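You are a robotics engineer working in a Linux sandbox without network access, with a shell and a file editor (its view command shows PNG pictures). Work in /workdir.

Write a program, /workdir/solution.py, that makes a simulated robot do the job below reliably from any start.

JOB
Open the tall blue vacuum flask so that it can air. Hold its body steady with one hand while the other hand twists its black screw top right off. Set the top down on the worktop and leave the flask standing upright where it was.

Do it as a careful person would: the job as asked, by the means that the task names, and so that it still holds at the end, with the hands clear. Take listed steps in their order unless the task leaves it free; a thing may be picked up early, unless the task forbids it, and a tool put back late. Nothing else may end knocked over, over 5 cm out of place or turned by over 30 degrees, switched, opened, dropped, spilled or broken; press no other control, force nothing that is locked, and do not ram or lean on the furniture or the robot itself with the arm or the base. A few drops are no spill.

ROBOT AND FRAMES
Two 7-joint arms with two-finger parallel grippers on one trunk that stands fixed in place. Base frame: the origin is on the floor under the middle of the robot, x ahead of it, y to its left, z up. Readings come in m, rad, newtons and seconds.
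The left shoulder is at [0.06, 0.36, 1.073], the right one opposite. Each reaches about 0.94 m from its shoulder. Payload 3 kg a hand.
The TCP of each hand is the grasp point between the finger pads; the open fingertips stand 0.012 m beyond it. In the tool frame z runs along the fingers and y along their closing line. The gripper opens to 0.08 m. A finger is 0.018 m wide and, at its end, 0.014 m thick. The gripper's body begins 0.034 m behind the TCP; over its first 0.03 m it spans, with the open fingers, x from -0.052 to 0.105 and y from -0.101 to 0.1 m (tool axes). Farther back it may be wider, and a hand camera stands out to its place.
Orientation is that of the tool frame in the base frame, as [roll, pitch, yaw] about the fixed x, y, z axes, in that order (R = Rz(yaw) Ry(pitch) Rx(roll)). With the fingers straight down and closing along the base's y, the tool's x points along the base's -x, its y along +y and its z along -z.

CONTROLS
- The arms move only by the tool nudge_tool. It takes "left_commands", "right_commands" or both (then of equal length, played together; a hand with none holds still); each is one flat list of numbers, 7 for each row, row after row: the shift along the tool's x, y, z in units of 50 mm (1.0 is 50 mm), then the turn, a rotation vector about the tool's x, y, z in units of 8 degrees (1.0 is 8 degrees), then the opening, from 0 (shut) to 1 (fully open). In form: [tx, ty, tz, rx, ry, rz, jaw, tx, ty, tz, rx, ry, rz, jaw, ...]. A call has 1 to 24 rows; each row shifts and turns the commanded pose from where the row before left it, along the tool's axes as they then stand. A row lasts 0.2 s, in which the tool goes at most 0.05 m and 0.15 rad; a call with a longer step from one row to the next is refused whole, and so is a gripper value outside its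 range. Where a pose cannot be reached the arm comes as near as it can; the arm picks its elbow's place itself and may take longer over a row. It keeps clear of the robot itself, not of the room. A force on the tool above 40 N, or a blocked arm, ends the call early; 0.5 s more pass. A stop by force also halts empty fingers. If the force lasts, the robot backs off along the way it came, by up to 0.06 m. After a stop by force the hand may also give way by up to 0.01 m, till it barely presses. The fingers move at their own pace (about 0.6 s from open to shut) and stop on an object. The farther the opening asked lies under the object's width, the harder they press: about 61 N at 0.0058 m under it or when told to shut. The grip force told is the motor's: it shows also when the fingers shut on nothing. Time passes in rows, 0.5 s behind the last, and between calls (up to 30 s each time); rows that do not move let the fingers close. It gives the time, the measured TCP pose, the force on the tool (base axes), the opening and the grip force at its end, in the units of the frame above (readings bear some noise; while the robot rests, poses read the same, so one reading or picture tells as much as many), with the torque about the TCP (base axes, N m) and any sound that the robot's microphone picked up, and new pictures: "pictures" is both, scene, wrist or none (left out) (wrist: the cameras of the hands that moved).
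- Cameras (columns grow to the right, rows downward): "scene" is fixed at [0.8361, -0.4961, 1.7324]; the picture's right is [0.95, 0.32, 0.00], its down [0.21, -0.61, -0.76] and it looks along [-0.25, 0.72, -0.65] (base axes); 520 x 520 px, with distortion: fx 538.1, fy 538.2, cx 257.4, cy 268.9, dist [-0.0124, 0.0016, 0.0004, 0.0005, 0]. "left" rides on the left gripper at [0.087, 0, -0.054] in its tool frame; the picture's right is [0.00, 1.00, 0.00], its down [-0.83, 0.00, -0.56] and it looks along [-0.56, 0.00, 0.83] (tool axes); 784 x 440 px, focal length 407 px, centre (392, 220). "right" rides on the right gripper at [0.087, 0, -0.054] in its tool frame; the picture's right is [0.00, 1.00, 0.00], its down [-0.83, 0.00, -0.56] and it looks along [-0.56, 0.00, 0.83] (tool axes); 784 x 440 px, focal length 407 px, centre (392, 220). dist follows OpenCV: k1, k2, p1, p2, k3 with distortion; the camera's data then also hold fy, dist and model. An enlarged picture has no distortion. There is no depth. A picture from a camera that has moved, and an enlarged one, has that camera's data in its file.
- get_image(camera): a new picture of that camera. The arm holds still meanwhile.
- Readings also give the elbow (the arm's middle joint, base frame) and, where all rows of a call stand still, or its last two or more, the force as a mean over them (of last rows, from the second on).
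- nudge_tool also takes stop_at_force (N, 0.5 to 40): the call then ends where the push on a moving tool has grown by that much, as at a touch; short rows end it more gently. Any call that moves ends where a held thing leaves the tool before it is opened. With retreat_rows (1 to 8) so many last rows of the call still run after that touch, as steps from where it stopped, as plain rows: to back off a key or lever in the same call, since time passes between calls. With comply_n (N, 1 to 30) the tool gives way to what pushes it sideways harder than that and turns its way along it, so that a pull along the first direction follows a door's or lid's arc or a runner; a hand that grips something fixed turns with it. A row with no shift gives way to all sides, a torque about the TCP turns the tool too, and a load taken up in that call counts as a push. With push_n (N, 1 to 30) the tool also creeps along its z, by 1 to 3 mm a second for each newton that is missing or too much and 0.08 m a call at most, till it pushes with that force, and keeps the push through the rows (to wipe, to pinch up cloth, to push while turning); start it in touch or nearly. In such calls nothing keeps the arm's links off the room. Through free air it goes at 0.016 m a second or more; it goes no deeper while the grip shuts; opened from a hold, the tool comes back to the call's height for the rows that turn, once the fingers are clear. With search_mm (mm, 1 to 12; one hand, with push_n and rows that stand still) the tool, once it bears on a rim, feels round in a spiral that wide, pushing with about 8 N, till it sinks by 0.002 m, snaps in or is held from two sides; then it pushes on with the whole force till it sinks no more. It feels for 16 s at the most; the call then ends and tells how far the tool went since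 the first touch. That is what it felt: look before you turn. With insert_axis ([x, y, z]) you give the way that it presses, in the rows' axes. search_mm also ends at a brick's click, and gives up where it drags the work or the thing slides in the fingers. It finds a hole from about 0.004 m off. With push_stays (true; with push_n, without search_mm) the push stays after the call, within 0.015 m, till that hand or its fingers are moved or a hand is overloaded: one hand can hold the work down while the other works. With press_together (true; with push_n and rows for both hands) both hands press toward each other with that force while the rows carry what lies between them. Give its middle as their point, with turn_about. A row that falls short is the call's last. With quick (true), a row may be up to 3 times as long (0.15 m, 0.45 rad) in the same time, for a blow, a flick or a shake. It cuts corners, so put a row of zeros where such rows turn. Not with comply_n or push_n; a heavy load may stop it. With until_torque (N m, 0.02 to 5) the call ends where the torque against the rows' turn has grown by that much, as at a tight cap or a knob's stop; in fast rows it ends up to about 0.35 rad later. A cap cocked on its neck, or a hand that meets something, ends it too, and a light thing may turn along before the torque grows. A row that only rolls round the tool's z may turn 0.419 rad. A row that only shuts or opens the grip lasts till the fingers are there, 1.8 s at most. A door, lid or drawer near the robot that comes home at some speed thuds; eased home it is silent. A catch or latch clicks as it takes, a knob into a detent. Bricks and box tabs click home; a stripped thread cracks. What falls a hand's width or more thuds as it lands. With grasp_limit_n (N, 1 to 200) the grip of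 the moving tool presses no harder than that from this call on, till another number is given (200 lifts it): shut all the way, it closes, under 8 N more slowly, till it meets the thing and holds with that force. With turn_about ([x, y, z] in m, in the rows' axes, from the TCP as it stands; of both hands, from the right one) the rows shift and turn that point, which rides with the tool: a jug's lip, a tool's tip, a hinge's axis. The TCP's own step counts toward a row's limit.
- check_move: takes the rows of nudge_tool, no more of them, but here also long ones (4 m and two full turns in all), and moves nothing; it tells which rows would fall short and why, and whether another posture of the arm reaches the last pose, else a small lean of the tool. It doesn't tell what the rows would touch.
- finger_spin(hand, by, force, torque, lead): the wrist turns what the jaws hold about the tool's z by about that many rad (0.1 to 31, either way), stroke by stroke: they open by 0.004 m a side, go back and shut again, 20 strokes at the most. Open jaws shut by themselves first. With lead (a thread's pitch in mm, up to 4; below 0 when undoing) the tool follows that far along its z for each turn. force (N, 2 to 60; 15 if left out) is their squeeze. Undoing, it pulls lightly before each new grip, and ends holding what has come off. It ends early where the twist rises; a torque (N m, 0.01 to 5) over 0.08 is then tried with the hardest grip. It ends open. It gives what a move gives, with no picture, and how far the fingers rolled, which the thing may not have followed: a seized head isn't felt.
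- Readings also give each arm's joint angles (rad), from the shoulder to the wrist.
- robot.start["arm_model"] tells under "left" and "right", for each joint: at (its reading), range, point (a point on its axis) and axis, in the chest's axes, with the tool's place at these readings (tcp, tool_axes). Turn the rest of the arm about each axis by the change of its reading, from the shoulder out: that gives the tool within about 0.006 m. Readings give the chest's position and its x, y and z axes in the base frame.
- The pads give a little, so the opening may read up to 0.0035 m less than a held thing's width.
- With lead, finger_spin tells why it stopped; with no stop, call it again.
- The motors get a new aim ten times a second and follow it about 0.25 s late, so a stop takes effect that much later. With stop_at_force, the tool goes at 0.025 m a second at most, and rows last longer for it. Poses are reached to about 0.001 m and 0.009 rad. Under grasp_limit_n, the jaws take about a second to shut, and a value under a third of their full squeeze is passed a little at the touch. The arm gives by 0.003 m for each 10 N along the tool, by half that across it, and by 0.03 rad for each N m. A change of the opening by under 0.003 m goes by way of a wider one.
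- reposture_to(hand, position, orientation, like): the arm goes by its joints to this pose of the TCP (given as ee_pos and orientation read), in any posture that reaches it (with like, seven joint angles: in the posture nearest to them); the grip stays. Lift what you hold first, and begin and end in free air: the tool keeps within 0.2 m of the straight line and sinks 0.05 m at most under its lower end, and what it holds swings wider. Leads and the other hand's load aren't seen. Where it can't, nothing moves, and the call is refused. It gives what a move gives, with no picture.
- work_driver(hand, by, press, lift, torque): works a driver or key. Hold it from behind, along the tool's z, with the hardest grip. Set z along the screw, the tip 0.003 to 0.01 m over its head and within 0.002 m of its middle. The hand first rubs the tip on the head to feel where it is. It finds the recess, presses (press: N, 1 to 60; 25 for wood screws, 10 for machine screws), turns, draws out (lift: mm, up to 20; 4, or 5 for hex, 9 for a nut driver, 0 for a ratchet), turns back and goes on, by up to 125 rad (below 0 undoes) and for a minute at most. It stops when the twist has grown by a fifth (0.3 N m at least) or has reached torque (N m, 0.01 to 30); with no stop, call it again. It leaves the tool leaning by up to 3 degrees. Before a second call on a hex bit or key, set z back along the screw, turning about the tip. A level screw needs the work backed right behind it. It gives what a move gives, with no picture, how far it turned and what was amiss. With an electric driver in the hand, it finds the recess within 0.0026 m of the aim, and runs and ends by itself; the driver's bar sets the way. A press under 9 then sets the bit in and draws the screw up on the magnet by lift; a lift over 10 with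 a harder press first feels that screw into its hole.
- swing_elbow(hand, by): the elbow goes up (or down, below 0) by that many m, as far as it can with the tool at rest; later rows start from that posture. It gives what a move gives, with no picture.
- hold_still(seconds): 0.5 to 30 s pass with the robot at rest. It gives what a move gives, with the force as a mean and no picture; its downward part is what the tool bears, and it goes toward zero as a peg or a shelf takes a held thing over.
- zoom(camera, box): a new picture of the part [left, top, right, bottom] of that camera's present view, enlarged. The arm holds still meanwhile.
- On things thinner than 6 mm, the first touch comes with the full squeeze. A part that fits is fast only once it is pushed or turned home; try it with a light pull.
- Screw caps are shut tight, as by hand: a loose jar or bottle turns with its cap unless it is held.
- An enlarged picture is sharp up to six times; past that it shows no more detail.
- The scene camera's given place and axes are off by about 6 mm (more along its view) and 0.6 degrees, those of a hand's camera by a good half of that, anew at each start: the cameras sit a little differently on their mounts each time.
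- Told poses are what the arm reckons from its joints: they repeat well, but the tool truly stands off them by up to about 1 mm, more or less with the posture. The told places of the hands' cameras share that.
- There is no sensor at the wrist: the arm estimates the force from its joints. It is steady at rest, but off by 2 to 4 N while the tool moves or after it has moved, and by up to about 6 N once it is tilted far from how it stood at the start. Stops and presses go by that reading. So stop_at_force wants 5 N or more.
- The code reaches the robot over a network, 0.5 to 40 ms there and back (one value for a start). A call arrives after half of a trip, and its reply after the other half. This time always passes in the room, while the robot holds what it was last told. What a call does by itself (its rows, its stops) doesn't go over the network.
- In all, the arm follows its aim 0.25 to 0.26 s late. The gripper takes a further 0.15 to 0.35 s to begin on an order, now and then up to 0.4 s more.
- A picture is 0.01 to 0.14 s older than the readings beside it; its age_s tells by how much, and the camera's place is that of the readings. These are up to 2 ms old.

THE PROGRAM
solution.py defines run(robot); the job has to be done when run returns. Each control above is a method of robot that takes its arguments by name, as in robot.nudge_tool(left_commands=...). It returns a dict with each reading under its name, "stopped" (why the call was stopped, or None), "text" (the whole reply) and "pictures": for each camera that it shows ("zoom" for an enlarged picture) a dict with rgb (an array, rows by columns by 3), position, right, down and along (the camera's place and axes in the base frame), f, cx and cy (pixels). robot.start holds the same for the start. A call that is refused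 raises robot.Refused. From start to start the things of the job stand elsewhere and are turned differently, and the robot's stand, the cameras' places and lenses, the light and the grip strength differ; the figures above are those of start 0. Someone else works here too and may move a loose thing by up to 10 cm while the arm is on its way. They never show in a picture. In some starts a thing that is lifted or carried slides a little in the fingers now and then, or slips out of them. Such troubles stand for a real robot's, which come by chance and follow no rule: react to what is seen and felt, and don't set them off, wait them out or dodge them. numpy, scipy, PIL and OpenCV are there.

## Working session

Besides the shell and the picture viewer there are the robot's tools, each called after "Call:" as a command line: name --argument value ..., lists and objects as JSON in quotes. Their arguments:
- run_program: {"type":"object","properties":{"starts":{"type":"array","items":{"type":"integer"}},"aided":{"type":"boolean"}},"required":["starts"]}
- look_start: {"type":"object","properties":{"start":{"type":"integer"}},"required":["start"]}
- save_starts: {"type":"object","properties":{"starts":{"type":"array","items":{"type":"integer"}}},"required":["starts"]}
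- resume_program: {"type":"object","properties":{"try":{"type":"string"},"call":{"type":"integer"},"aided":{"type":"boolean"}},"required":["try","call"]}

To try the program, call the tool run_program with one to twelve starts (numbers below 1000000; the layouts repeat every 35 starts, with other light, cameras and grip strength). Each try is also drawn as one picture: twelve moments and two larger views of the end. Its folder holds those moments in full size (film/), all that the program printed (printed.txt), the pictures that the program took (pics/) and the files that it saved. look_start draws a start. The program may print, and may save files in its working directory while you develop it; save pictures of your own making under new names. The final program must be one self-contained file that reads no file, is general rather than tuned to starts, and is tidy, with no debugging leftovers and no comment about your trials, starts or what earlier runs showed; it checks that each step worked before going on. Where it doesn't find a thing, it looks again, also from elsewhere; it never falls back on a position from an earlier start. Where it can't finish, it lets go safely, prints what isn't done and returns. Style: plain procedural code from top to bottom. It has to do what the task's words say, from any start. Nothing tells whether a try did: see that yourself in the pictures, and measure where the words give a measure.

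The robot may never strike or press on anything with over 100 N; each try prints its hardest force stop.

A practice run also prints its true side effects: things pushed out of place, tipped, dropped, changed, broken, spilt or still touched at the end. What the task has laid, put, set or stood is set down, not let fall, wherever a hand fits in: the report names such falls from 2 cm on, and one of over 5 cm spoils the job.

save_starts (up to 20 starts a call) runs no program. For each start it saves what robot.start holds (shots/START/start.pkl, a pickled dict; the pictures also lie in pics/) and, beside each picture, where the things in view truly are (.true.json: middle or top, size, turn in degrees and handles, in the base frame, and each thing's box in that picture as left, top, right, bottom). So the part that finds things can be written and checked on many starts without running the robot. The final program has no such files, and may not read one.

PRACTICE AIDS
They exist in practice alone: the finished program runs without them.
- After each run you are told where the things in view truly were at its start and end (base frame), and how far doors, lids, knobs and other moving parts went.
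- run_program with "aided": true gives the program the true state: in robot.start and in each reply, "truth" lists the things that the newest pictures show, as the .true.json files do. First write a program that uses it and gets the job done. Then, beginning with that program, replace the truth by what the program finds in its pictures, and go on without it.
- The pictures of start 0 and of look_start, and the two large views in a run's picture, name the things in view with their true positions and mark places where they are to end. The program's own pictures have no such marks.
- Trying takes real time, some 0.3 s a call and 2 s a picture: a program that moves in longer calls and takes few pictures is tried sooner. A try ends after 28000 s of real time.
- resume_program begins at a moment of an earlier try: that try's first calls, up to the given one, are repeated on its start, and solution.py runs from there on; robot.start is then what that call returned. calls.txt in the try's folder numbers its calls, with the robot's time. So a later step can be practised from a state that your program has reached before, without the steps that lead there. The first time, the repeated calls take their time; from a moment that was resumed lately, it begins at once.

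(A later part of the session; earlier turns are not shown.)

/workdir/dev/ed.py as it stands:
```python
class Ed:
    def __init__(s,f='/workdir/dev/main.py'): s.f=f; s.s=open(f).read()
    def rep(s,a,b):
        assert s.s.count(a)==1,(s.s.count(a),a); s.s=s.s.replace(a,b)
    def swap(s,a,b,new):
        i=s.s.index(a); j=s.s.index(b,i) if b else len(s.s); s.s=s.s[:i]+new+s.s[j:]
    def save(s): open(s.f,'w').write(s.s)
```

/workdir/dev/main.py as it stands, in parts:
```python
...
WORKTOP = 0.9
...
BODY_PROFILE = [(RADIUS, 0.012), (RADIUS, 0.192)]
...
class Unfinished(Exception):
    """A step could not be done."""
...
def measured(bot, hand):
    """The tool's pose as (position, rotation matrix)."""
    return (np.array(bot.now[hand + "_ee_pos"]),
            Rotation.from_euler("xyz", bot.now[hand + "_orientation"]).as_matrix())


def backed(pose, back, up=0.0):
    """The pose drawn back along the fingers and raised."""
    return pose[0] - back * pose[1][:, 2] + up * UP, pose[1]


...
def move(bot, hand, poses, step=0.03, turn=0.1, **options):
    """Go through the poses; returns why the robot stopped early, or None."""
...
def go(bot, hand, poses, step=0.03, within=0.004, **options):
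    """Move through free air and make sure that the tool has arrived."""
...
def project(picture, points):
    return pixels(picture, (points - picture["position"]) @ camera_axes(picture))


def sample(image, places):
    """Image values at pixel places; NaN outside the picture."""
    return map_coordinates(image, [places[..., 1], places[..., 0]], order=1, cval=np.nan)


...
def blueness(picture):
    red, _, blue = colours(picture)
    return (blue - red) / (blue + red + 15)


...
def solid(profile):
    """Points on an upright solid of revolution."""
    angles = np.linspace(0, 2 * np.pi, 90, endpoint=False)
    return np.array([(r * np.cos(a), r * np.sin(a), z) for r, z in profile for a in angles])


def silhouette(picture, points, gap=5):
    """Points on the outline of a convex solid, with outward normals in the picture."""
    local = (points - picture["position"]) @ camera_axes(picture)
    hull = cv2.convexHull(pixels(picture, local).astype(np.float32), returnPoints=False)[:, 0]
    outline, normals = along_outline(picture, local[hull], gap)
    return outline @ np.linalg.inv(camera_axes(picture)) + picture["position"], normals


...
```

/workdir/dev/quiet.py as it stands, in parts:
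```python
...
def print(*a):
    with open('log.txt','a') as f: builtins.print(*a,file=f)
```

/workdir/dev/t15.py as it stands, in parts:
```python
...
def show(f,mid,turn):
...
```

```bash
cd /workdir && cat > dev/t_last.py <<'E'
import sys,pickle,glob,numpy as np,cv2
sys.path.insert(0,'/workdir/dev')
import main as M
ims=[]
for r in ('2','20','5'):
    f=glob.glob(f'runs/026_start{r}/look_07*')[0]
    p=pickle.load(open(f,'rb'))
    t=p['truth'][0]
    c=t.get('middle') or t.get('position') or t
    foot=np.r_[c[:2],0.9]
    ceiling=min(M.BODY_PROFILE[1][1],p['position'][2]-0.9)
    shape=M.solid([M.BODY_PROFILE[0],(M.RADIUS,ceiling)])
    o,n=M.silhouette(p,shape+foot)
    px=M.project(p,o); z=o[:,2]-0.9
    b=M.blueness(p)
    im=p['rgb'][...,::-1].copy()
    bb=cv2.cvtColor(np.clip(np.nan_to_num(b)*300+100,0,255).astype(np.uint8),cv2.COLOR_GRAY2BGR)
    for q,zz in zip(px,z):
        if 0.02<zz<ceiling-0.005 and np.isfinite(M.sample(b,q[None]))[0]:
            cv2.circle(im,tuple(int(v) for v in q),1,(0,255,255),-1)
    ims.append(np.hstack([im,bb]))
cv2.imwrite('dev/a.png',np.vstack(ims))
E
python3 dev/t_last.py
```

```text
Traceback (most recent call last):
  File "/workdir/dev/t_last.py", line 10, in <module>
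    foot=np.r_[c[:2],0.9]
               ~^^^^
KeyError: slice(None, 2, None)
```

View /workdir/dev/a.png

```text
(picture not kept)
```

```bash
cd /workdir && python3 -c "
import pickle,glob
p=pickle.load(open(glob.glob('runs/026_start2/look_07*')[0],'rb'));print(p['truth'][0])"; cat dev/wrap.py | head -70
```

```text
{'name': 'vacuum flask', 'centre': [0.772, -0.048, 1.026], 'size': [0.076, 0.076, 0.253], 'yaw': 34.0, 'tilt': 0, 'foot_top_z': [0.9, 1.153]}


# ======== development logging
import pickle, inspect, traceback
np.set_printoptions(precision=4, suppress=True, linewidth=200)
def log(*a):
    with open('log.txt', 'a') as f: print(*a, file=f)
SH = []
def traced(name):
    f = globals()[name]
    def g(*a, **k):
        r = f(*a, **k)
        if name == 'match_loose_top': SH.append(round(float(r[0]), 2)); return r
        if name == 'fit_loose_top' and len(a[0]) == 2: SH[:] = [round((x + y) / 2, 2) for x, y in zip(SH[::2], SH[1::2])]
        log('  =', name, ' '.join(str(r).split()), sorted(SH)[-3:] or ''); SH.clear(); return r
    globals()[name] = g
for n in ('fit_outline', 'search_flask', 'measure_mount', 'choose_spots', 'plan_strokes', 'fit_loose_top', 'match_loose_top', 'plan_pick'):
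    if n in globals(): traced(n)
_look = look; CNT = [0]
def look(bot, camera, *a, **k):
    p = _look(bot, camera, *a, **k); CNT[0] += 1
    pickle.dump(dict(p, truth=bot.robot.last.get('truth'), now={k: v for k, v in bot.now.items() if k != 'pictures'}), open(f'look_{CNT[0]:02d}_{camera}_{inspect.stack()[1].function}.pkl', 'wb')); return p
class Spy:
    def __init__(s, r): s.r = r; s.start = r.start; s.Refused = r.Refused; s.n = 0
    def __getattr__(s, name):
        def call(**k):
            who = '/'.join(f.function for f in inspect.stack(0)[1:5] if f.function not in ('move', 'go', 'run', 'g', 'look', '<module>'))
            s.n += 1
            try: r = getattr(s.r, name)(**k)
            except s.Refused as e: log(s.n, 'REFUSED', name, who, e); raise
            s.last = r
            h = k.get('hand') or ('left' if 'left_commands' in k else 'right')
            if name in ('get_image', 'zoom'):
                log(s.n, 'look', k['camera'], who, [(t['centre'], t['yaw'], t['tilt']) for t in r.get('truth') or [] if 'flask' in t['name']])
            elif name == 'check_move': log(s.n, 'check', r['text'])
            else:
                extra = [l for l in r['text'].split('\n') if not l.startswith(('left_', 'right_', 'chest', 'clock')) and 'joints allow' not in l]
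                log(s.n, name[:5], h[0], who, r['clock'], r[h + '_ee_pos'], 'F', r[h + '_ft_force'], 'w', r[h + '_gripper_width'], 'q', np.round(r[h + '_joint angles'], 2).tolist(), *extra)
            return r
        return call
_run = run
def run(robot):
    try: _run(Spy(robot))
    except Exception as e: log(traceback.format_exc()); print('CRASH', repr(e))
```

```bash
cd /workdir && sed -i "s/c=t.get('middle').*/c=t['centre']/" dev/t_last.py && python3 dev/t_last.py && echo ok
```

```text
ok
```

View /workdir/dev/a.png

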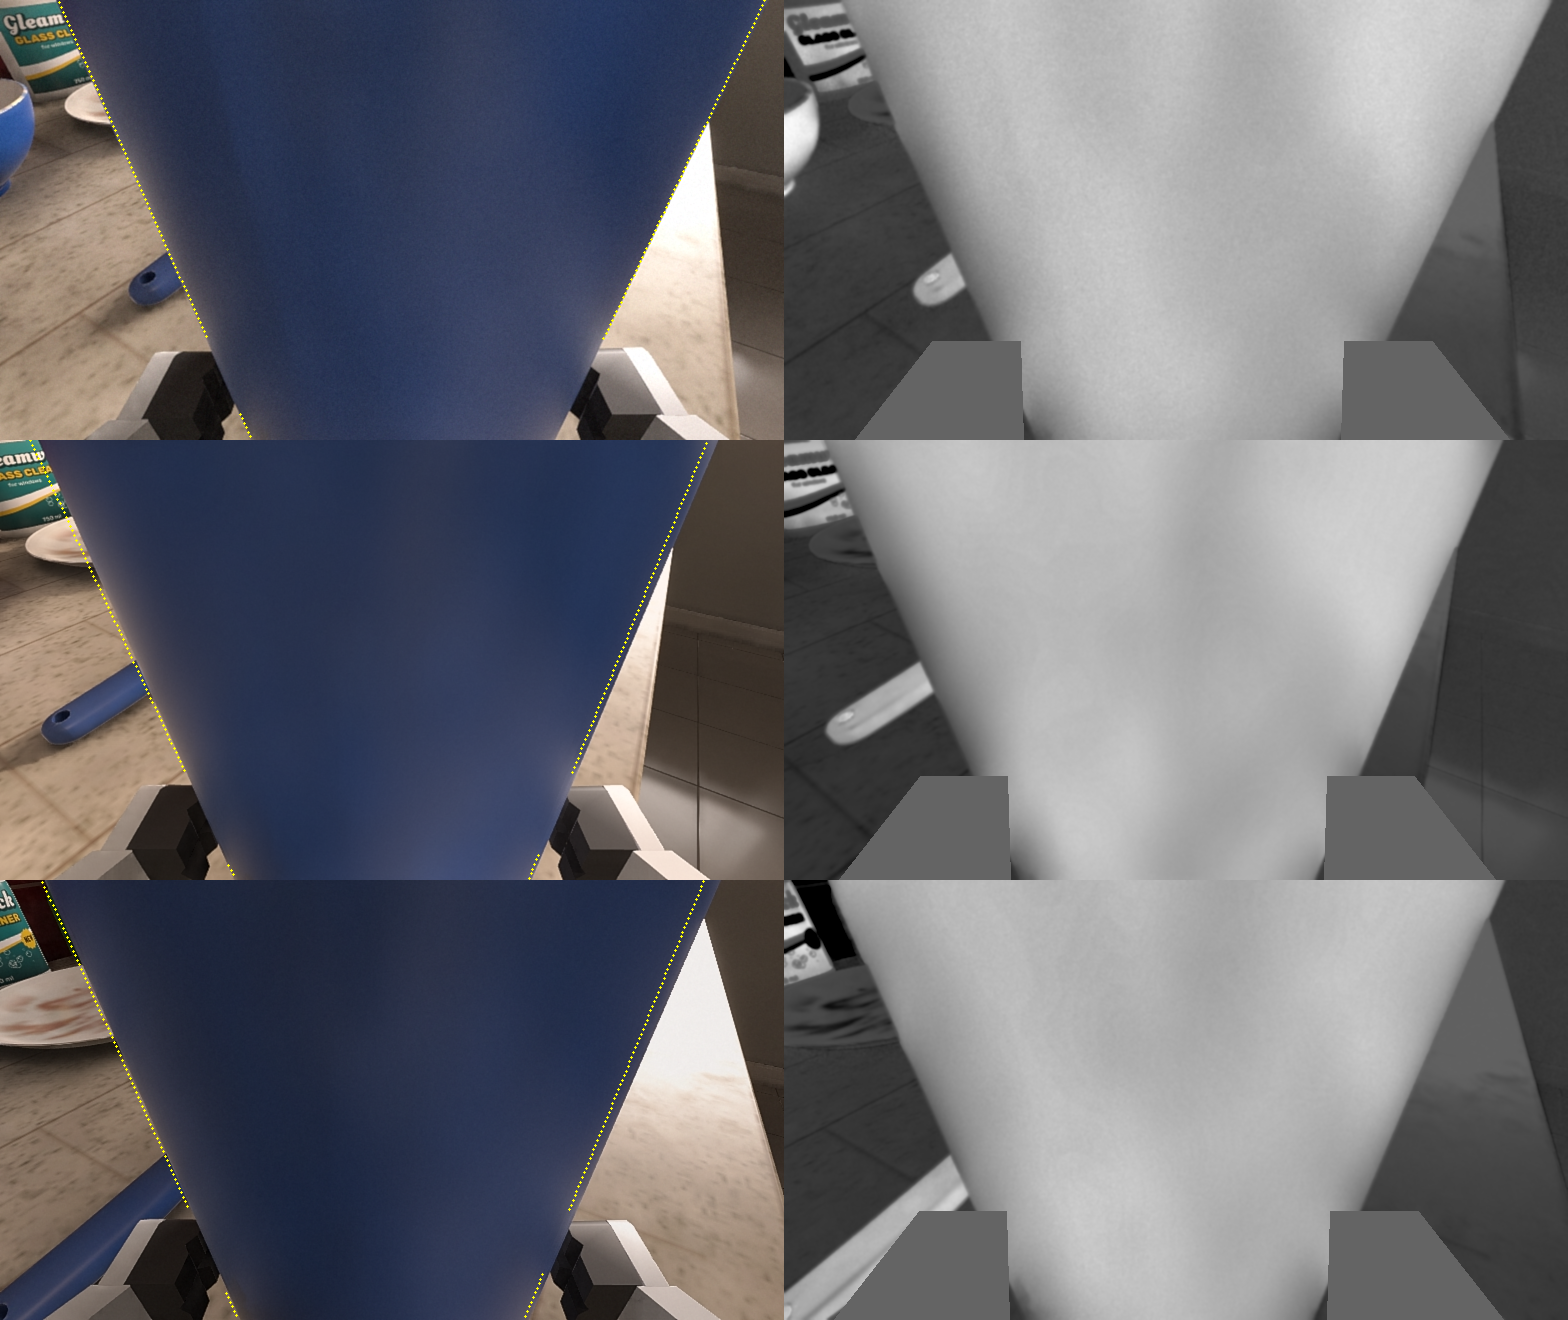

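```bash
cd /workdir/dev && cat > e28.py <<'E'
from ed import Ed
e=Ed()
e.rep('''    """The middle of the flask's foot, refined from a nearby guess; None if it is not there."""
''','''    """The middle of the flask's foot, refined from a nearby guess; None if it is not there.

    Close up, the glossy sides blend into the room, so less of the outline has to show.
    """
''')
e.rep('''    return np.r_[place[:2], WORKTOP] if share > 0.65 else None
''','''    enough = np.interp(np.hypot(*(picture["position"] - foot)[:2]), [0.07, 0.13], [0.35, 0.65])
    return np.r_[place[:2], WORKTOP] if share > enough else None
''')
e.rep('''    go(bot, hand, [backed(pick, 0.05), pick], 0.005, stop_at_force=8)
''','''    move(bot, hand, [backed(pick, 0.05), pick], 0.005, stop_at_force=8)
    if np.linalg.norm(measured(bot, hand)[0] - pick[0]) > 0.01:
        raise Unfinished("the hand cannot get round the fallen top")
''')
e.save()
E
python3 e28.py && cd .. && cp dev/main.py solution.py && python3 -m py_compile solution.py && awk 'length>100' solution.py | wc -l && grep -n "enough" solution.py && grep -c -E "open\(|pickle|truth" solution.py
```

```text
0
386:    enough = np.interp(np.hypot(*(picture["position"] - foot)[:2]), [0.07, 0.13], [0.35, 0.65])
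387:    return np.r_[place[:2], WORKTOP] if share > enough else None
0
```

Call:
run_program --starts '[969,1005,1041,1077,1113,1149,1185,1221,1257,1293,1329]'

```text
start 969: the program ran to its end; ended at 164 s after 100 calls; force stops 0; side effects: none; picture: runs/027_start969/film.png
truly, at the start (base frame, m): vacuum flask middle [0.691, -0.142, 1.026], turned 169.0 degrees; flask cup middle [0.691, -0.142, 1.132], turned 169.0 degrees
truly, at the end (base frame, m): vacuum flask middle [0.687, -0.143, 1.026], turned 170.0 degrees
truly, parts that move: pan cupboard drawer slides from 0 (shut) to 595 (open) mm: 0 at the start, 0 to 0 on the way, 0 at the end
Done: the flask stands open where it was, and its top stands on the worktop.

start 1005: the program ran to its end; ended at 190 s after 126 calls; force stops 0; side effects: none; picture: runs/027_start1005/film.png
truly, at the start (base frame, m): vacuum flask middle [0.828, 0.051, 1.026], turned -77.0 degrees; flask cup middle [0.828, 0.051, 1.132], turned -77.0 degrees
truly, at the end (base frame, m): vacuum flask middle [0.829, 0.05, 1.026], turned -75.0 degrees
truly, parts that move: pan cupboard drawer slides from 0 (shut) to 595 (open) mm: 0 at the start, 0 to 0 on the way, 0 at the end; dial turns from 0 (shut) to 355 (open) degrees: 0 at the start, 0 to 0 on the way, 0 at the end; top drawer unit drawer slides from 0 (shut) to 595 (open) mm: 0 at the start, 0 to 0 on the way, 0 at the end
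The top has slipped; looking for it to take it anew.
The top has slipped; looking for it to take it anew.
Done: the flask stands open where it was, and its top stands on the worktop.

start 1041: the program ran to its end; ended at 162 s after 97 calls; force stops 0; side effects: none; picture: runs/027_start1041/film.png
truly, at the start (base frame, m): vacuum flask middle [0.76, 0.165, 1.026], turned -107.0 degrees; flask cup middle [0.76, 0.165, 1.132], turned -107.0 degrees
truly, at the end (base frame, m): vacuum flask middle [0.76, 0.163, 1.026], turned -106.0 degrees
truly, parts that move: pan cupboard drawer slides from 0 (shut) to 595 (open) mm: 0 at the start, 0 to 0 on the way, 0 at the end; dial turns from 0 (shut) to 355 (open) degrees: 0 at the start, 0 to 0 on the way, 0 at the end; top drawer unit drawer slides from 0 (shut) to 595 (open) mm: 0 at the start, 0 to 0 on the way, 0 at the end; kitchen scale tare button slides from 0 (shut) to 2 (open) mm: -0 at the start, -0 to -0 on the way, -0 at the end
Done: the flask stands open where it was, and its top stands on the worktop.

start 1077: the program ran to its end; ended at 165 s after 99 calls; force stops 0; side effects: none; picture: runs/027_start1077/film.png
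truly, at the start (base frame, m): vacuum flask middle [0.86, 0.043, 1.026], turned 23.0 degrees
truly, at the end (base frame, m): vacuum flask middle [0.861, 0.042, 1.026], turned 24.0 degrees
truly, parts that move: pan cupboard drawer slides from 0 (shut) to 595 (open) mm: 0 at the start, 0 to 0 on the way, 0 at the end; dial turns from 0 (shut) to 355 (open) degrees: 0 at the start, 0 to 0 on the way, 0 at the end; kitchen scale tare button slides from 0 (shut) to 2 (open) mm: -0 at the start, -0 to -0 on the way, -0 at the end
Done: the flask stands open where it was, and its top stands on the worktop.

start 1113: the program ran to its end; ended at 161 s after 98 calls; force stops 0; side effects: none; picture: runs/027_start1113/film.png
truly, at the start (base frame, m): vacuum flask middle [0.824, 0.13, 1.026], turned 163.0 degrees; flask cup middle [0.824, 0.13, 1.132], turned 163.0 degrees
truly, at the end (base frame, m): vacuum flask middle [0.824, 0.129, 1.026], turned 161.0 degrees
truly, parts that move: pan cupboard drawer slides from 0 (shut) to 595 (open) mm: 0 at the start, 0 to 0 on the way, 0 at the end; dial turns from 0 (shut) to 355 (open) degrees: 0 at the start, 0 to 0 on the way, 0 at the end; top drawer unit drawer slides from 0 (shut) to 595 (open) mm: 0 at the start, 0 to 0 on the way, 0 at the end; kitchen scale tare button slides from 0 (shut) to 2 (open) mm: -0 at the start, -0 to -0 on the way, -0 at the end
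Done: the flask stands open where it was, and its top stands on the worktop.

start 1149: the program ran to its end; ended at 164 s after 101 calls; force stops 0; side effects: none; picture: runs/027_start1149/film.png
truly, at the start (base frame, m): vacuum flask middle [0.682, -0.103, 1.026], turned 152.0 degrees; flask cup middle [0.682, -0.103, 1.132], turned 152.0 degrees
truly, at the end (base frame, m): vacuum flask middle [0.683, -0.103, 1.026], turned 153.0 degrees
truly, parts that move: pan cupboard drawer slides from 0 (shut) to 595 (open) mm: 0 at the start, 0 to 0 on the way, 0 at the end
Done: the flask stands open where it was, and its top stands on the worktop.

start 1185: the program ran to its end; ended at 156 s after 99 calls; force stops 0; side effects: none; picture: runs/027_start1185/film.png
truly, at the start (base frame, m): vacuum flask middle [0.806, -0.028, 1.026], turned -119.0 degrees; flask cup middle [0.806, -0.028, 1.132], turned -119.0 degrees
truly, at the end (base frame, m): vacuum flask middle [0.806, -0.028, 1.026], turned -118.0 degrees
truly, parts that move: pan cupboard drawer slides from 0 (shut) to 595 (open) mm: 0 at the start, 0 to 0 on the way, 0 at the end; dial turns from 0 (shut) to 355 (open) degrees: 0 at the start, 0 to 0 on the way, 0 at the end
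Done: the flask stands open where it was, and its top stands on the worktop.

start 1221: the program ran to its end; ended at 161 s after 101 calls; force stops 0; side effects: none; picture: runs/027_start1221/film.png
truly, at the start (base frame, m): vacuum flask middle [0.757, -0.039, 1.026], turned 88.0 degrees; flask cup middle [0.757, -0.039, 1.132], turned 87.0 degrees
truly, at the end (base frame, m): vacuum flask middle [0.757, -0.039, 1.026], turned 93.0 degrees
truly, parts that move: pan cupboard drawer slides from 0 (shut) to 595 (open) mm: 0 at the start, 0 to 0 on the way, 0 at the end
Done: the flask stands open where it was, and its top stands on the worktop.

start 1257: the program ran to its end; ended at 396 s after 247 calls; force stops 0; side effects: flask/cap on the floor; picture: runs/027_start1257/film.png
truly, at the start (base frame, m): vacuum flask middle [0.786, -0.042, 1.026], turned -168.0 degrees; flask cup middle [0.786, -0.042, 1.132], turned -168.0 degrees
truly, at the end (base frame, m): vacuum flask middle [0.786, -0.042, 1.026], turned -161.0 degrees
truly, parts that move: pan cupboard drawer slides from 0 (shut) to 595 (open) mm: 0 at the start, 0 to 0 on the way, 0 at the end; kitchen scale tare button slides from 0 (shut) to 2 (open) mm: -0 at the start, -0 to -0 on the way, -0 at the end; switch turns from 0 (shut) to 14 (open) degrees: 0 at the start, 0 to 0 on the way, 0 at the end
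The top has slipped; looking for it to take it anew.
Setback: the top is not to be seen on the flask
Setback: the top is nowhere to be seen within reach on the worktop
Setback: the top is nowhere to be seen within reach on the worktop
Setback: the top is nowhere to be seen within reach on the worktop
Not done: the top is not set down

start 1293: the program ran to its end; ended at 161 s after 103 calls; force stops 0; side effects: none; picture: runs/027_start1293/film.png
truly, at the start (base frame, m): vacuum flask middle [0.757, 0.057, 1.026], turned -106.0 degrees; flask cup middle [0.757, 0.057, 1.132], turned -106.0 degrees
truly, at the end (base frame, m): vacuum flask middle [0.757, 0.057, 1.026], turned -106.0 degrees
truly, parts that move: pan cupboard drawer slides from 0 (shut) to 595 (open) mm: 0 at the start, 0 to 0 on the way, 0 at the end; dial turns from 0 (shut) to 355 (open) degrees: 0 at the start, 0 to 0 on the way, 0 at the end
Done: the flask stands open where it was, and its top stands on the worktop.

start 1329: the program ran to its end; ended at 159 s after 100 calls; force stops 0; side effects: none; picture: runs/027_start1329/film.png
truly, at the start (base frame, m): vacuum flask middle [0.843, 0.015, 1.026], turned -120.0 degrees; flask cup middle [0.843, 0.015, 1.132], turned -120.0 degrees
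truly, at the end (base frame, m): vacuum flask middle [0.843, 0.015, 1.026], turned -120.0 degrees
truly, parts that move: pan cupboard drawer slides from 0 (shut) to 595 (open) mm: 0 at the start, 0 to 0 on the way, 0 at the end; dial turns from 0 (shut) to 355 (open) degrees: 0 at the start, 0 to 0 on the way, 0 at the end
Done: the flask stands open where it was, and its top stands on the worktop.
```

```bash
cd /workdir && cat dev/tile.py; ls runs/027_start969/pics runs/027_start969/film | tr '\n' ' '; echo; cut -c1-170 runs/027_start1257/calls.txt | sed -n 78,100p
```

```text
import sys,cv2,numpy as np
out,n,w=sys.argv[1],int(sys.argv[2]),int(sys.argv[3]);ims=[]
for f in sys.argv[4:]:
    im=cv2.imread(f);im=cv2.resize(im,(w,int(im.shape[0]*w/im.shape[1])),interpolation=cv2.INTER_AREA);cv2.putText(im,'/'.join(f.split('/')[1::2])[-34:],(4,14),0,.45,(0,255,255),1);ims.append(im)
h=max(i.shape[0] for i in ims)
ims=[np.pad(i,((0,h-i.shape[0]),(0,0),(0,0))) for i in ims]
while len(ims)%n:ims.append(ims[0]*0)
cv2.imwrite(out,np.vstack([np.hstack(ims[k:k+n]) for k in range(0,len(ims),n)]))
runs/027_start969/film: 00_0s.png 01_13s.png 02_24s.png 03_38s.png 04_53s.png 05_66s.png 06_89s.png 07_104s.png 08_118s.png 09_134s.png 10_153s.png 11_164s.png  runs/027_start969/pics: 000_left.json 000_left.png 000_right.json 000_right.png 000_scene.json 000_scene.png 001_left.json 001_left.png 008_left.json 008_left.png 010_left.json 010_left.png 012_left.json 012_left.png 014_left.json 014_left.png 017_left.json 017_left.png 019_left.json 019_left.png 024_right.json 024_right.png 026_right.json 026_right.png 028_right.json 028_right.png 033_right.json 033_right.png 044_right.json 044_right.png 054_right.json 054_right.png 065_right.json 065_right.png 075_right.json 075_right.png 085_right.json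 085_right.png 096_right.json 096_right.png 103_right.json 103_right.png 111_right.json 111_right.png 122_left.json 122_left.png 
78 115.5 s get_image
79 117.5 s nudge_tool
80 119.1 s nudge_tool
81 122.4 s nudge_tool
82 123.9 s nudge_tool
83 127.2 s nudge_tool
84 127.2 s get_image
85 130.7 s nudge_tool
86 132.2 s nudge_tool
87 134.5 s nudge_tool
88 136.2 s nudge_tool
89 136.2 s get_image
90 137.6 s nudge_tool
91 137.6 s get_image
92 139.4 s nudge_tool
93 139.4 s get_image
94 140.1 s nudge_tool
95 141.4 s nudge_tool
96 143.4 s nudge_tool
97 147.2 s reposture_to
98 148.1 s nudge_tool
99 149.4 s nudge_tool
100 153.7 s nudge_tool
```

View /workdir/runs/027_start1257/film.png

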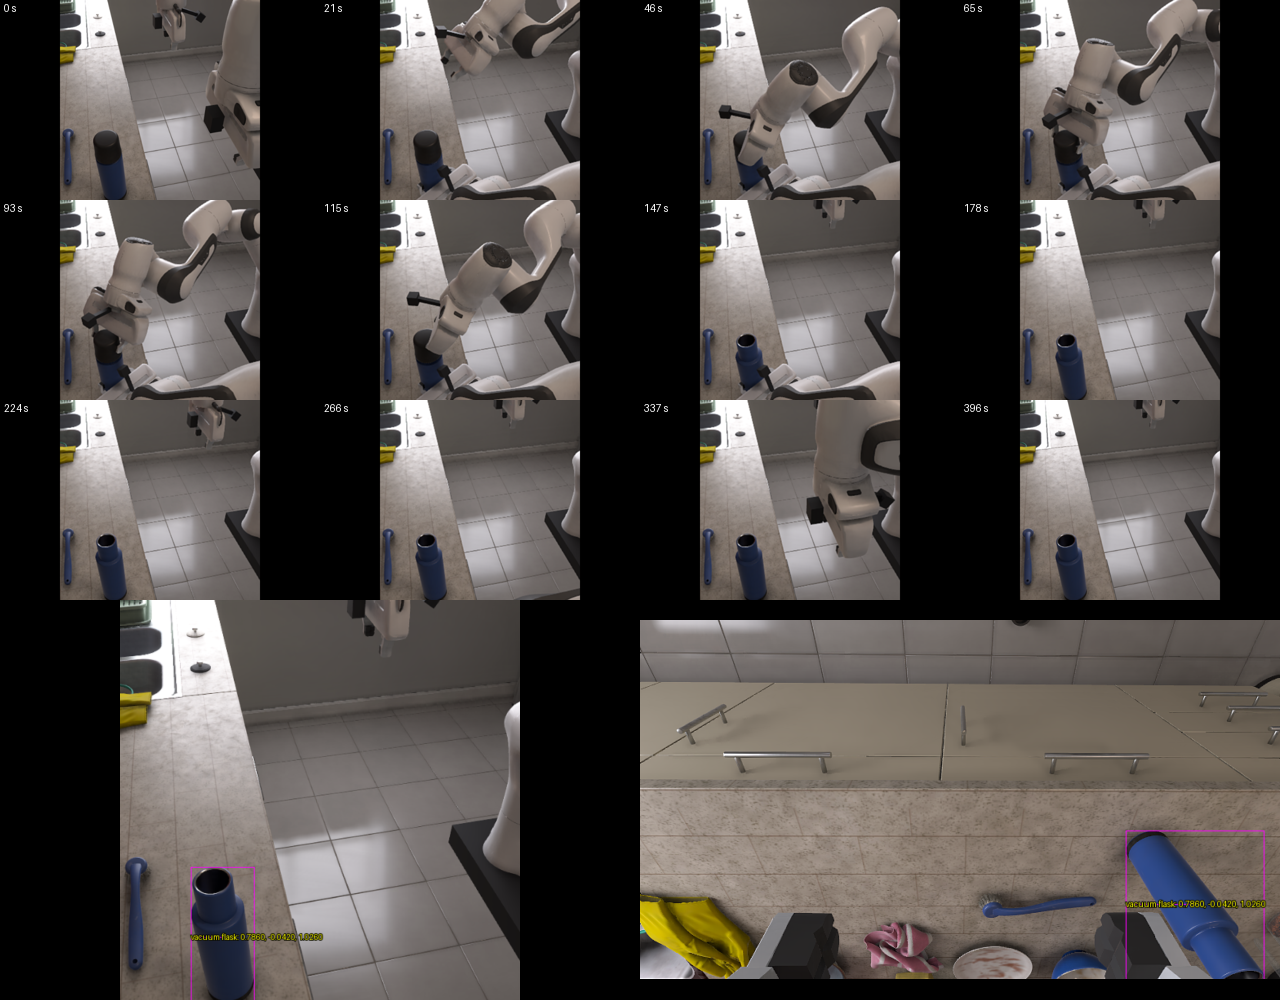

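```bash
cd /workdir && L=""; for s in 969 1005 1041 1077 1113 1149 1185 1221 1293 1329; do L="$L $(python3 - <<E
import glob,re
fs=sorted(glob.glob('runs/027_start$s/pics/*.png'))
n=[int(f.split('/')[-1][:3]) for f in fs]
k=len(fs)-1
while n[k]-n[k-1]<=2: k-=1
print(fs[k-1])
E
)"; done; ls runs/027_start1257/pics/*.png | sed -n 19,26p; P=$(ls runs/027_start1257/pics/*.png | sed -n 21,22p); python3 dev/tile.py dev/a.png 3 520 $L $P; L=""; for s in 969 1005 1041 1077 1113 1149 1185 1221 1293 1329; do L="$L $(ls runs/027_start$s/film/11_*)"; done; python3 dev/tile.py dev/b.png 5 320 $L
```

```text
runs/027_start1257/pics/084_right.png
runs/027_start1257/pics/095_right.png
runs/027_start1257/pics/102_right.png
runs/027_start1257/pics/108_right.png
runs/027_start1257/pics/111_right.png
runs/027_start1257/pics/113_right.png
runs/027_start1257/pics/125_left.png
runs/027_start1257/pics/128_right.png
```

View /workdir/dev/a.png

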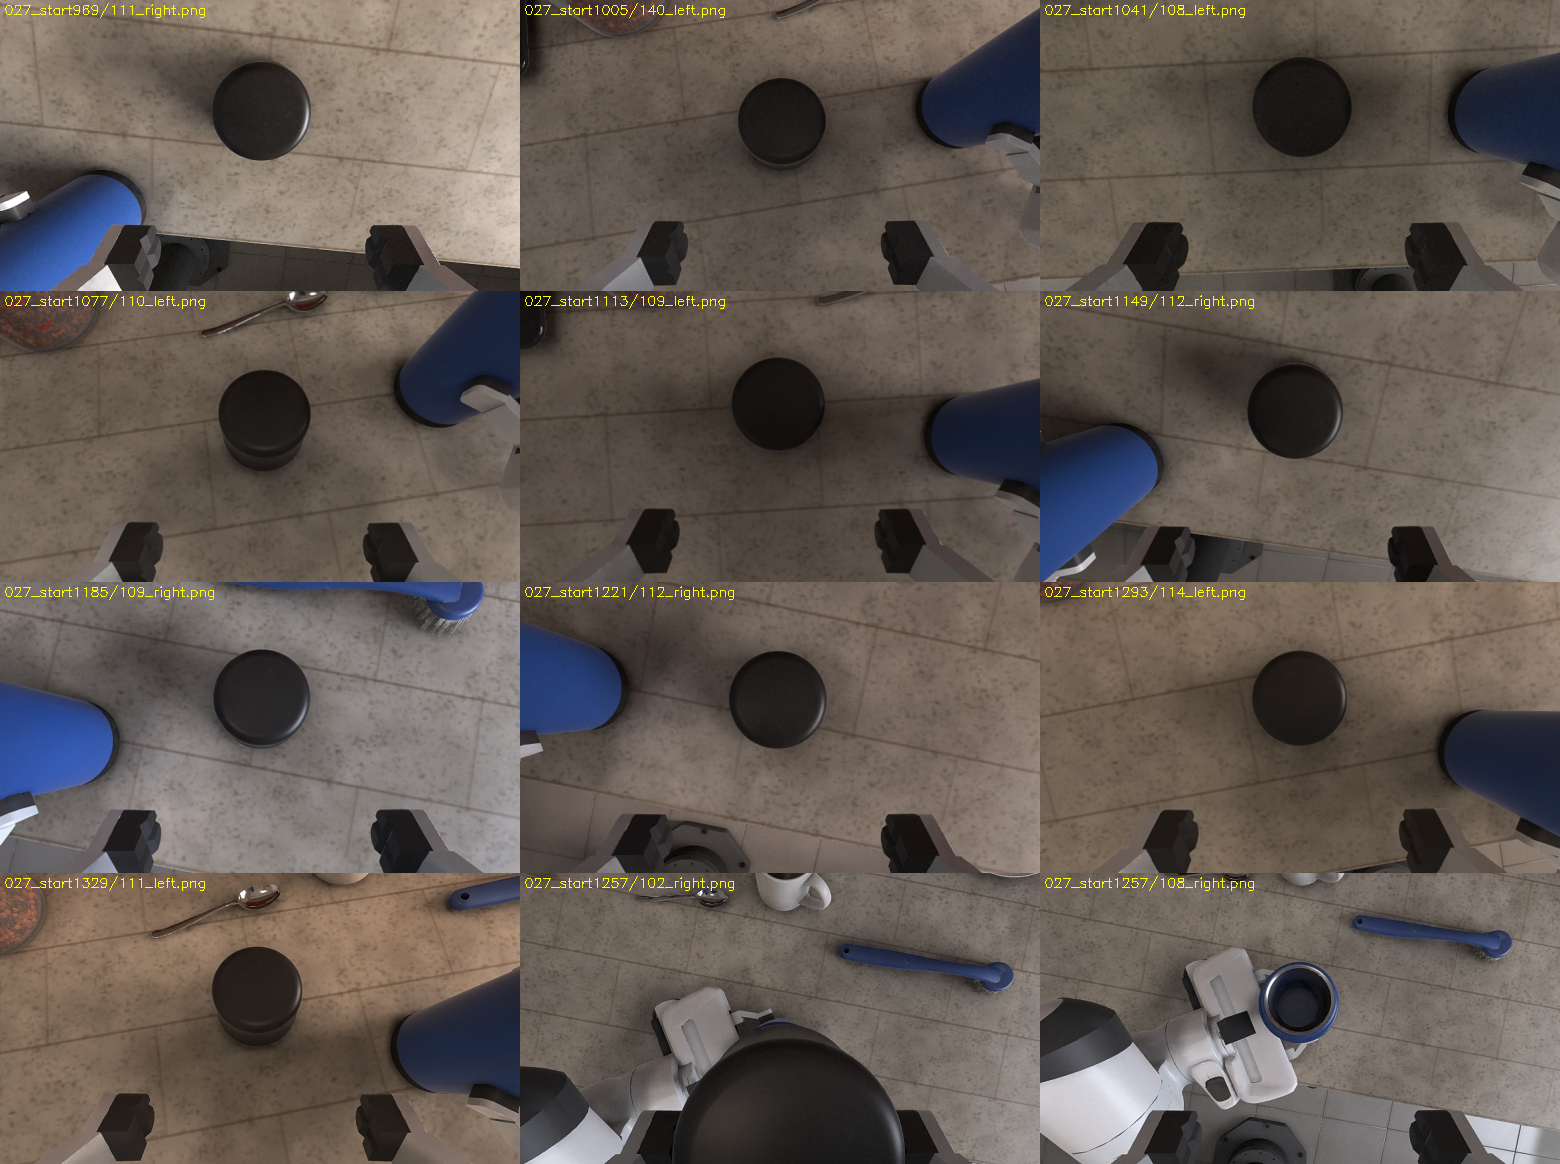

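View /workdir/dev/b.png

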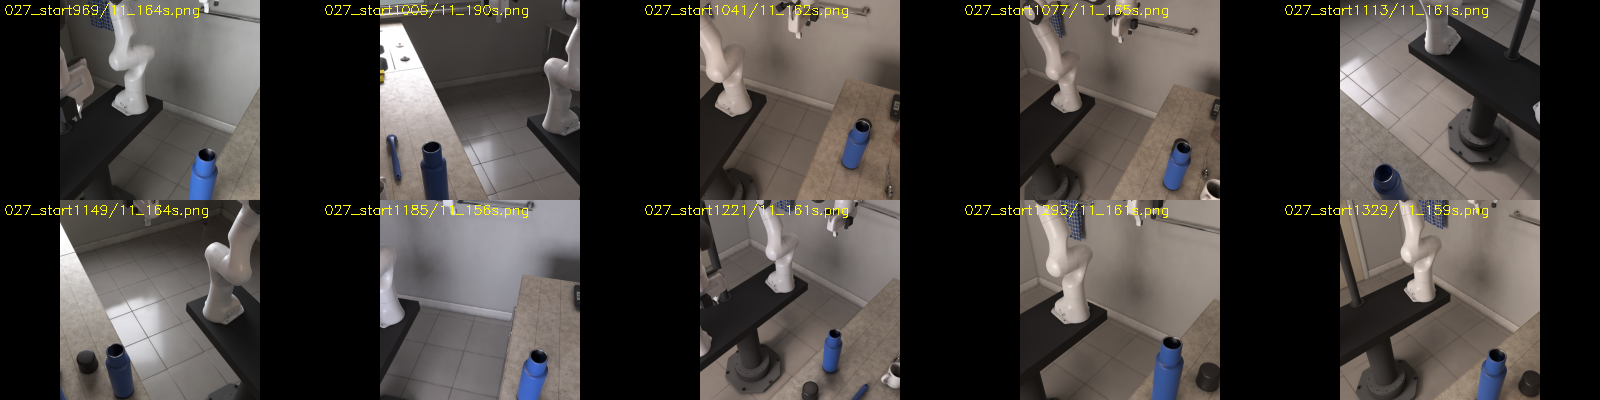

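Call:
run_program --starts '[3502,3520,3505,3516,3518,3503,3500,3508,3511,3513,3523,3527]'

```text
start 3502: the program ran to its end; ended at 163 s after 101 calls; force stops 0; side effects: none; picture: runs/028_start3502/film.png
truly, at the start (base frame, m): vacuum flask middle [0.772, -0.048, 1.026], turned 34.0 degrees; flask cup middle [0.772, -0.048, 1.132], turned 34.0 degrees
truly, at the end (base frame, m): vacuum flask middle [0.773, -0.048, 1.026], turned 35.0 degrees
truly, parts that move: pan cupboard drawer slides from 0 (shut) to 595 (open) mm: 0 at the start, 0 to 0 on the way, 0 at the end
Done: the flask stands open where it was, and its top stands on the worktop.

start 3520: the program ran to its end; ended at 215 s after 136 calls; force stops 0; side effects: none; picture: runs/028_start3520/film.png
truly, at the start (base frame, m): vacuum flask middle [0.786, -0.073, 1.026], turned -161.0 degrees; flask cup middle [0.786, -0.073, 1.132], turned -161.0 degrees
truly, at the end (base frame, m): vacuum flask middle [0.786, -0.074, 1.026], turned -161.0 degrees
truly, parts that move: pan cupboard drawer slides from 0 (shut) to 595 (open) mm: 0 at the start, 0 to 0 on the way, 0 at the end
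The top has slipped; looking for it to take it anew.
Setback: the top is not to be seen on the flask
Done: the flask stands open where it was, and its top stands on the worktop.

start 3505: the program ran to its end; ended at 165 s after 99 calls; force stops 0; side effects: none; picture: runs/028_start3505/film.png
truly, at the start (base frame, m): vacuum flask middle [0.758, -0.076, 1.026], turned -158.0 degrees; flask cup middle [0.758, -0.076, 1.132], turned -158.0 degrees
truly, at the end (base frame, m): vacuum flask middle [0.758, -0.076, 1.026], turned -158.0 degrees
truly, parts that move: pan cupboard drawer slides from 0 (shut) to 595 (open) mm: 0 at the start, 0 to 0 on the way, 0 at the end
Done: the flask stands open where it was, and its top stands on the worktop.

start 3516: the program ran to its end; ended at 159 s after 100 calls; force stops 0; side effects: none; picture: runs/028_start3516/film.png
truly, at the start (base frame, m): vacuum flask middle [0.794, -0.208, 1.026], turned 57.0 degrees; flask cup middle [0.794, -0.208, 1.132], turned 57.0 degrees
truly, at the end (base frame, m): vacuum flask middle [0.794, -0.208, 1.026], turned 57.0 degrees
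truly, parts that move: pan cupboard drawer slides from 0 (shut) to 595 (open) mm: 0 at the start, 0 to 0 on the way, 0 at the end
Done: the flask stands open where it was, and its top stands on the worktop.

start 3518: the program ran to its end; ended at 165 s after 101 calls; force stops 0; side effects: none; picture: runs/028_start3518/film.png
truly, at the start (base frame, m): vacuum flask middle [0.785, 0.178, 1.026], turned 14.0 degrees
truly, at the end (base frame, m): vacuum flask middle [0.785, 0.178, 1.026], turned 13.0 degrees
truly, parts that move: pan cupboard drawer slides from 0 (shut) to 595 (open) mm: 0 at the start, 0 to 0 on the way, 0 at the end; dial turns from 0 (shut) to 355 (open) degrees: 0 at the start, 0 to 0 on the way, 0 at the end
Done: the flask stands open where it was, and its top stands on the worktop.

start 3503: the program ran to its end; ended at 160 s after 97 calls; force stops 0; side effects: none; picture: runs/028_start3503/film.png
truly, at the start (base frame, m): vacuum flask middle [0.711, 0.025, 1.026], turned -60.0 degrees; flask cup middle [0.711, 0.025, 1.132], turned -60.0 degrees
truly, at the end (base frame, m): vacuum flask middle [0.711, 0.026, 1.026], turned -61.0 degrees
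truly, parts that move: pan cupboard drawer slides from 0 (shut) to 595 (open) mm: 0 at the start, 0 to 0 on the way, 0 at the end; dial turns from 0 (shut) to 355 (open) degrees: 0 at the start, 0 to 0 on the way, 0 at the end
Done: the flask stands open where it was, and its top stands on the worktop.

start 3500: the program ran to its end; ended at 159 s after 100 calls; force stops 0; side effects: none; picture: runs/028_start3500/film.png
truly, at the start (base frame, m): vacuum flask middle [0.89, 0.069, 1.026], turned 121.0 degrees
truly, at the end (base frame, m): vacuum flask middle [0.892, 0.069, 1.026], turned 126.0 degrees
truly, parts that move: pan cupboard drawer slides from 0 (shut) to 595 (open) mm: 0 at the start, 0 to 0 on the way, 0 at the end; dial turns from 0 (shut) to 355 (open) degrees: 0 at the start, 0 to 0 on the way, 0 at the end; kitchen scale tare button slides from 0 (shut) to 2 (open) mm: -0 at the start, -0 to -0 on the way, -0 at the end
Done: the flask stands open where it was, and its top stands on the worktop.

start 3508: the program ran to its end; ended at 163 s after 100 calls; force stops 0; side effects: none; picture: runs/028_start3508/film.png
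truly, at the start (base frame, m): vacuum flask middle [0.859, 0.069, 1.026], turned -143.0 degrees; flask cup middle [0.859, 0.069, 1.132], turned -143.0 degrees
truly, at the end (base frame, m): vacuum flask middle [0.859, 0.068, 1.026], turned -143.0 degrees
truly, parts that move: pan cupboard drawer slides from 0 (shut) to 595 (open) mm: 0 at the start, 0 to 0 on the way, 0 at the end; dial turns from 0 (shut) to 355 (open) degrees: 0 at the start, 0 to 0 on the way, 0 at the end
Done: the flask stands open where it was, and its top stands on the worktop.

start 3511: the program ran to its end; ended at 360 s after 221 calls; force stops 0; side effects: none; picture: runs/028_start3511/film.png
truly, at the start (base frame, m): vacuum flask middle [0.703, -0.204, 1.026], turned -63.0 degrees; flask cup middle [0.703, -0.204, 1.132], turned -63.0 degrees
truly, at the end (base frame, m): vacuum flask middle [0.704, -0.204, 1.026], turned -64.0 degrees
truly, parts that move: pan cupboard drawer slides from 0 (shut) to 595 (open) mm: 0 at the start, 0 to 0 on the way, 0 at the end; store cupboard drawer slides from 0 (shut) to 595 (open) mm: 0 at the start, 0 to 0 on the way, 0 at the end
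The top has slipped; looking for it to take it anew.
The top has slipped; looking for it to take it anew.
Setback: the top is not to be seen on the flask
Setback: the top found no footing on the worktop
Done: the flask stands open where it was, and its top stands on the worktop.

start 3513: the program ran to its end; ended at 168 s after 105 calls; force stops 0; side effects: none; picture: runs/028_start3513/film.png
truly, at the start (base frame, m): vacuum flask middle [0.787, -0.227, 1.026], turned -160.0 degrees; flask cup middle [0.787, -0.227, 1.132], turned -160.0 degrees
truly, at the end (base frame, m): vacuum flask middle [0.787, -0.227, 1.026], turned -160.0 degrees
truly, parts that move: pan cupboard drawer slides from 0 (shut) to 595 (open) mm: 0 at the start, 0 to 0 on the way, 0 at the end
Done: the flask stands open where it was, and its top stands on the worktop.

start 3523: the program ran to its end; ended at 160 s after 97 calls; force stops 0; side effects: none; picture: runs/028_start3523/film.png
truly, at the start (base frame, m): vacuum flask middle [0.788, -0.118, 1.026], turned 60.0 degrees; flask cup middle [0.788, -0.118, 1.132], turned 60.0 degrees
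truly, at the end (base frame, m): vacuum flask middle [0.785, -0.119, 1.026], turned 62.0 degrees
truly, parts that move: pan cupboard drawer slides from 0 (shut) to 595 (open) mm: 0 at the start, 0 to 0 on the way, 0 at the end; dial turns from 0 (shut) to 355 (open) degrees: 0 at the start, 0 to 0 on the way, 0 at the end
Done: the flask stands open where it was, and its top stands on the worktop.

start 3527: the program ran to its end; ended at 190 s after 124 calls; force stops 0; side effects: none; picture: runs/028_start3527/film.png
truly, at the start (base frame, m): vacuum flask middle [0.86, 0.043, 1.026], turned 23.0 degrees
truly, at the end (base frame, m): vacuum flask middle [0.861, 0.043, 1.026], turned 24.0 degrees
truly, parts that move: pan cupboard drawer slides from 0 (shut) to 595 (open) mm: 0 at the start, 0 to 0 on the way, 0 at the end; dial turns from 0 (shut) to 355 (open) degrees: 0 at the start, 0 to 0 on the way, 0 at the end; kitchen scale tare button slides from 0 (shut) to 2 (open) mm: -0 at the start, -0 to -0 on the way, -0 at the end
The top has slipped; looking for it to take it anew.
Done: the flask stands open where it was, and its top stands on the worktop.
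```

```bash
cd /workdir && S="3502 3520 3505 3516 3518 3503 3500 3508 3511 3513 3523 3527"; L=""; for s in $S; do L="$L $(python3 - <<E
import glob,re
fs=sorted(glob.glob('runs/028_start$s/pics/*.png'))
n=[int(f.split('/')[-1][:3]) for f in fs]
k=len(fs)-1
while n[k]-n[k-1]<=2: k-=1
print(fs[k-1])
E
)"; done; python3 dev/tile.py dev/a.png 3 480 $L; L=""; for s in $S; do L="$L $(ls runs/028_start$s/film/11_*)"; done; python3 dev/tile.py dev/b.png 4 360 $L; python3 dev/tile.py dev/c.png 4 390 $(ls runs/028_start3511/pics/*.png | tail -28); cmp solution.py dev/main.py && cmp solution.py runs/028_start3511/solution.py && echo same
```

```text
same
```

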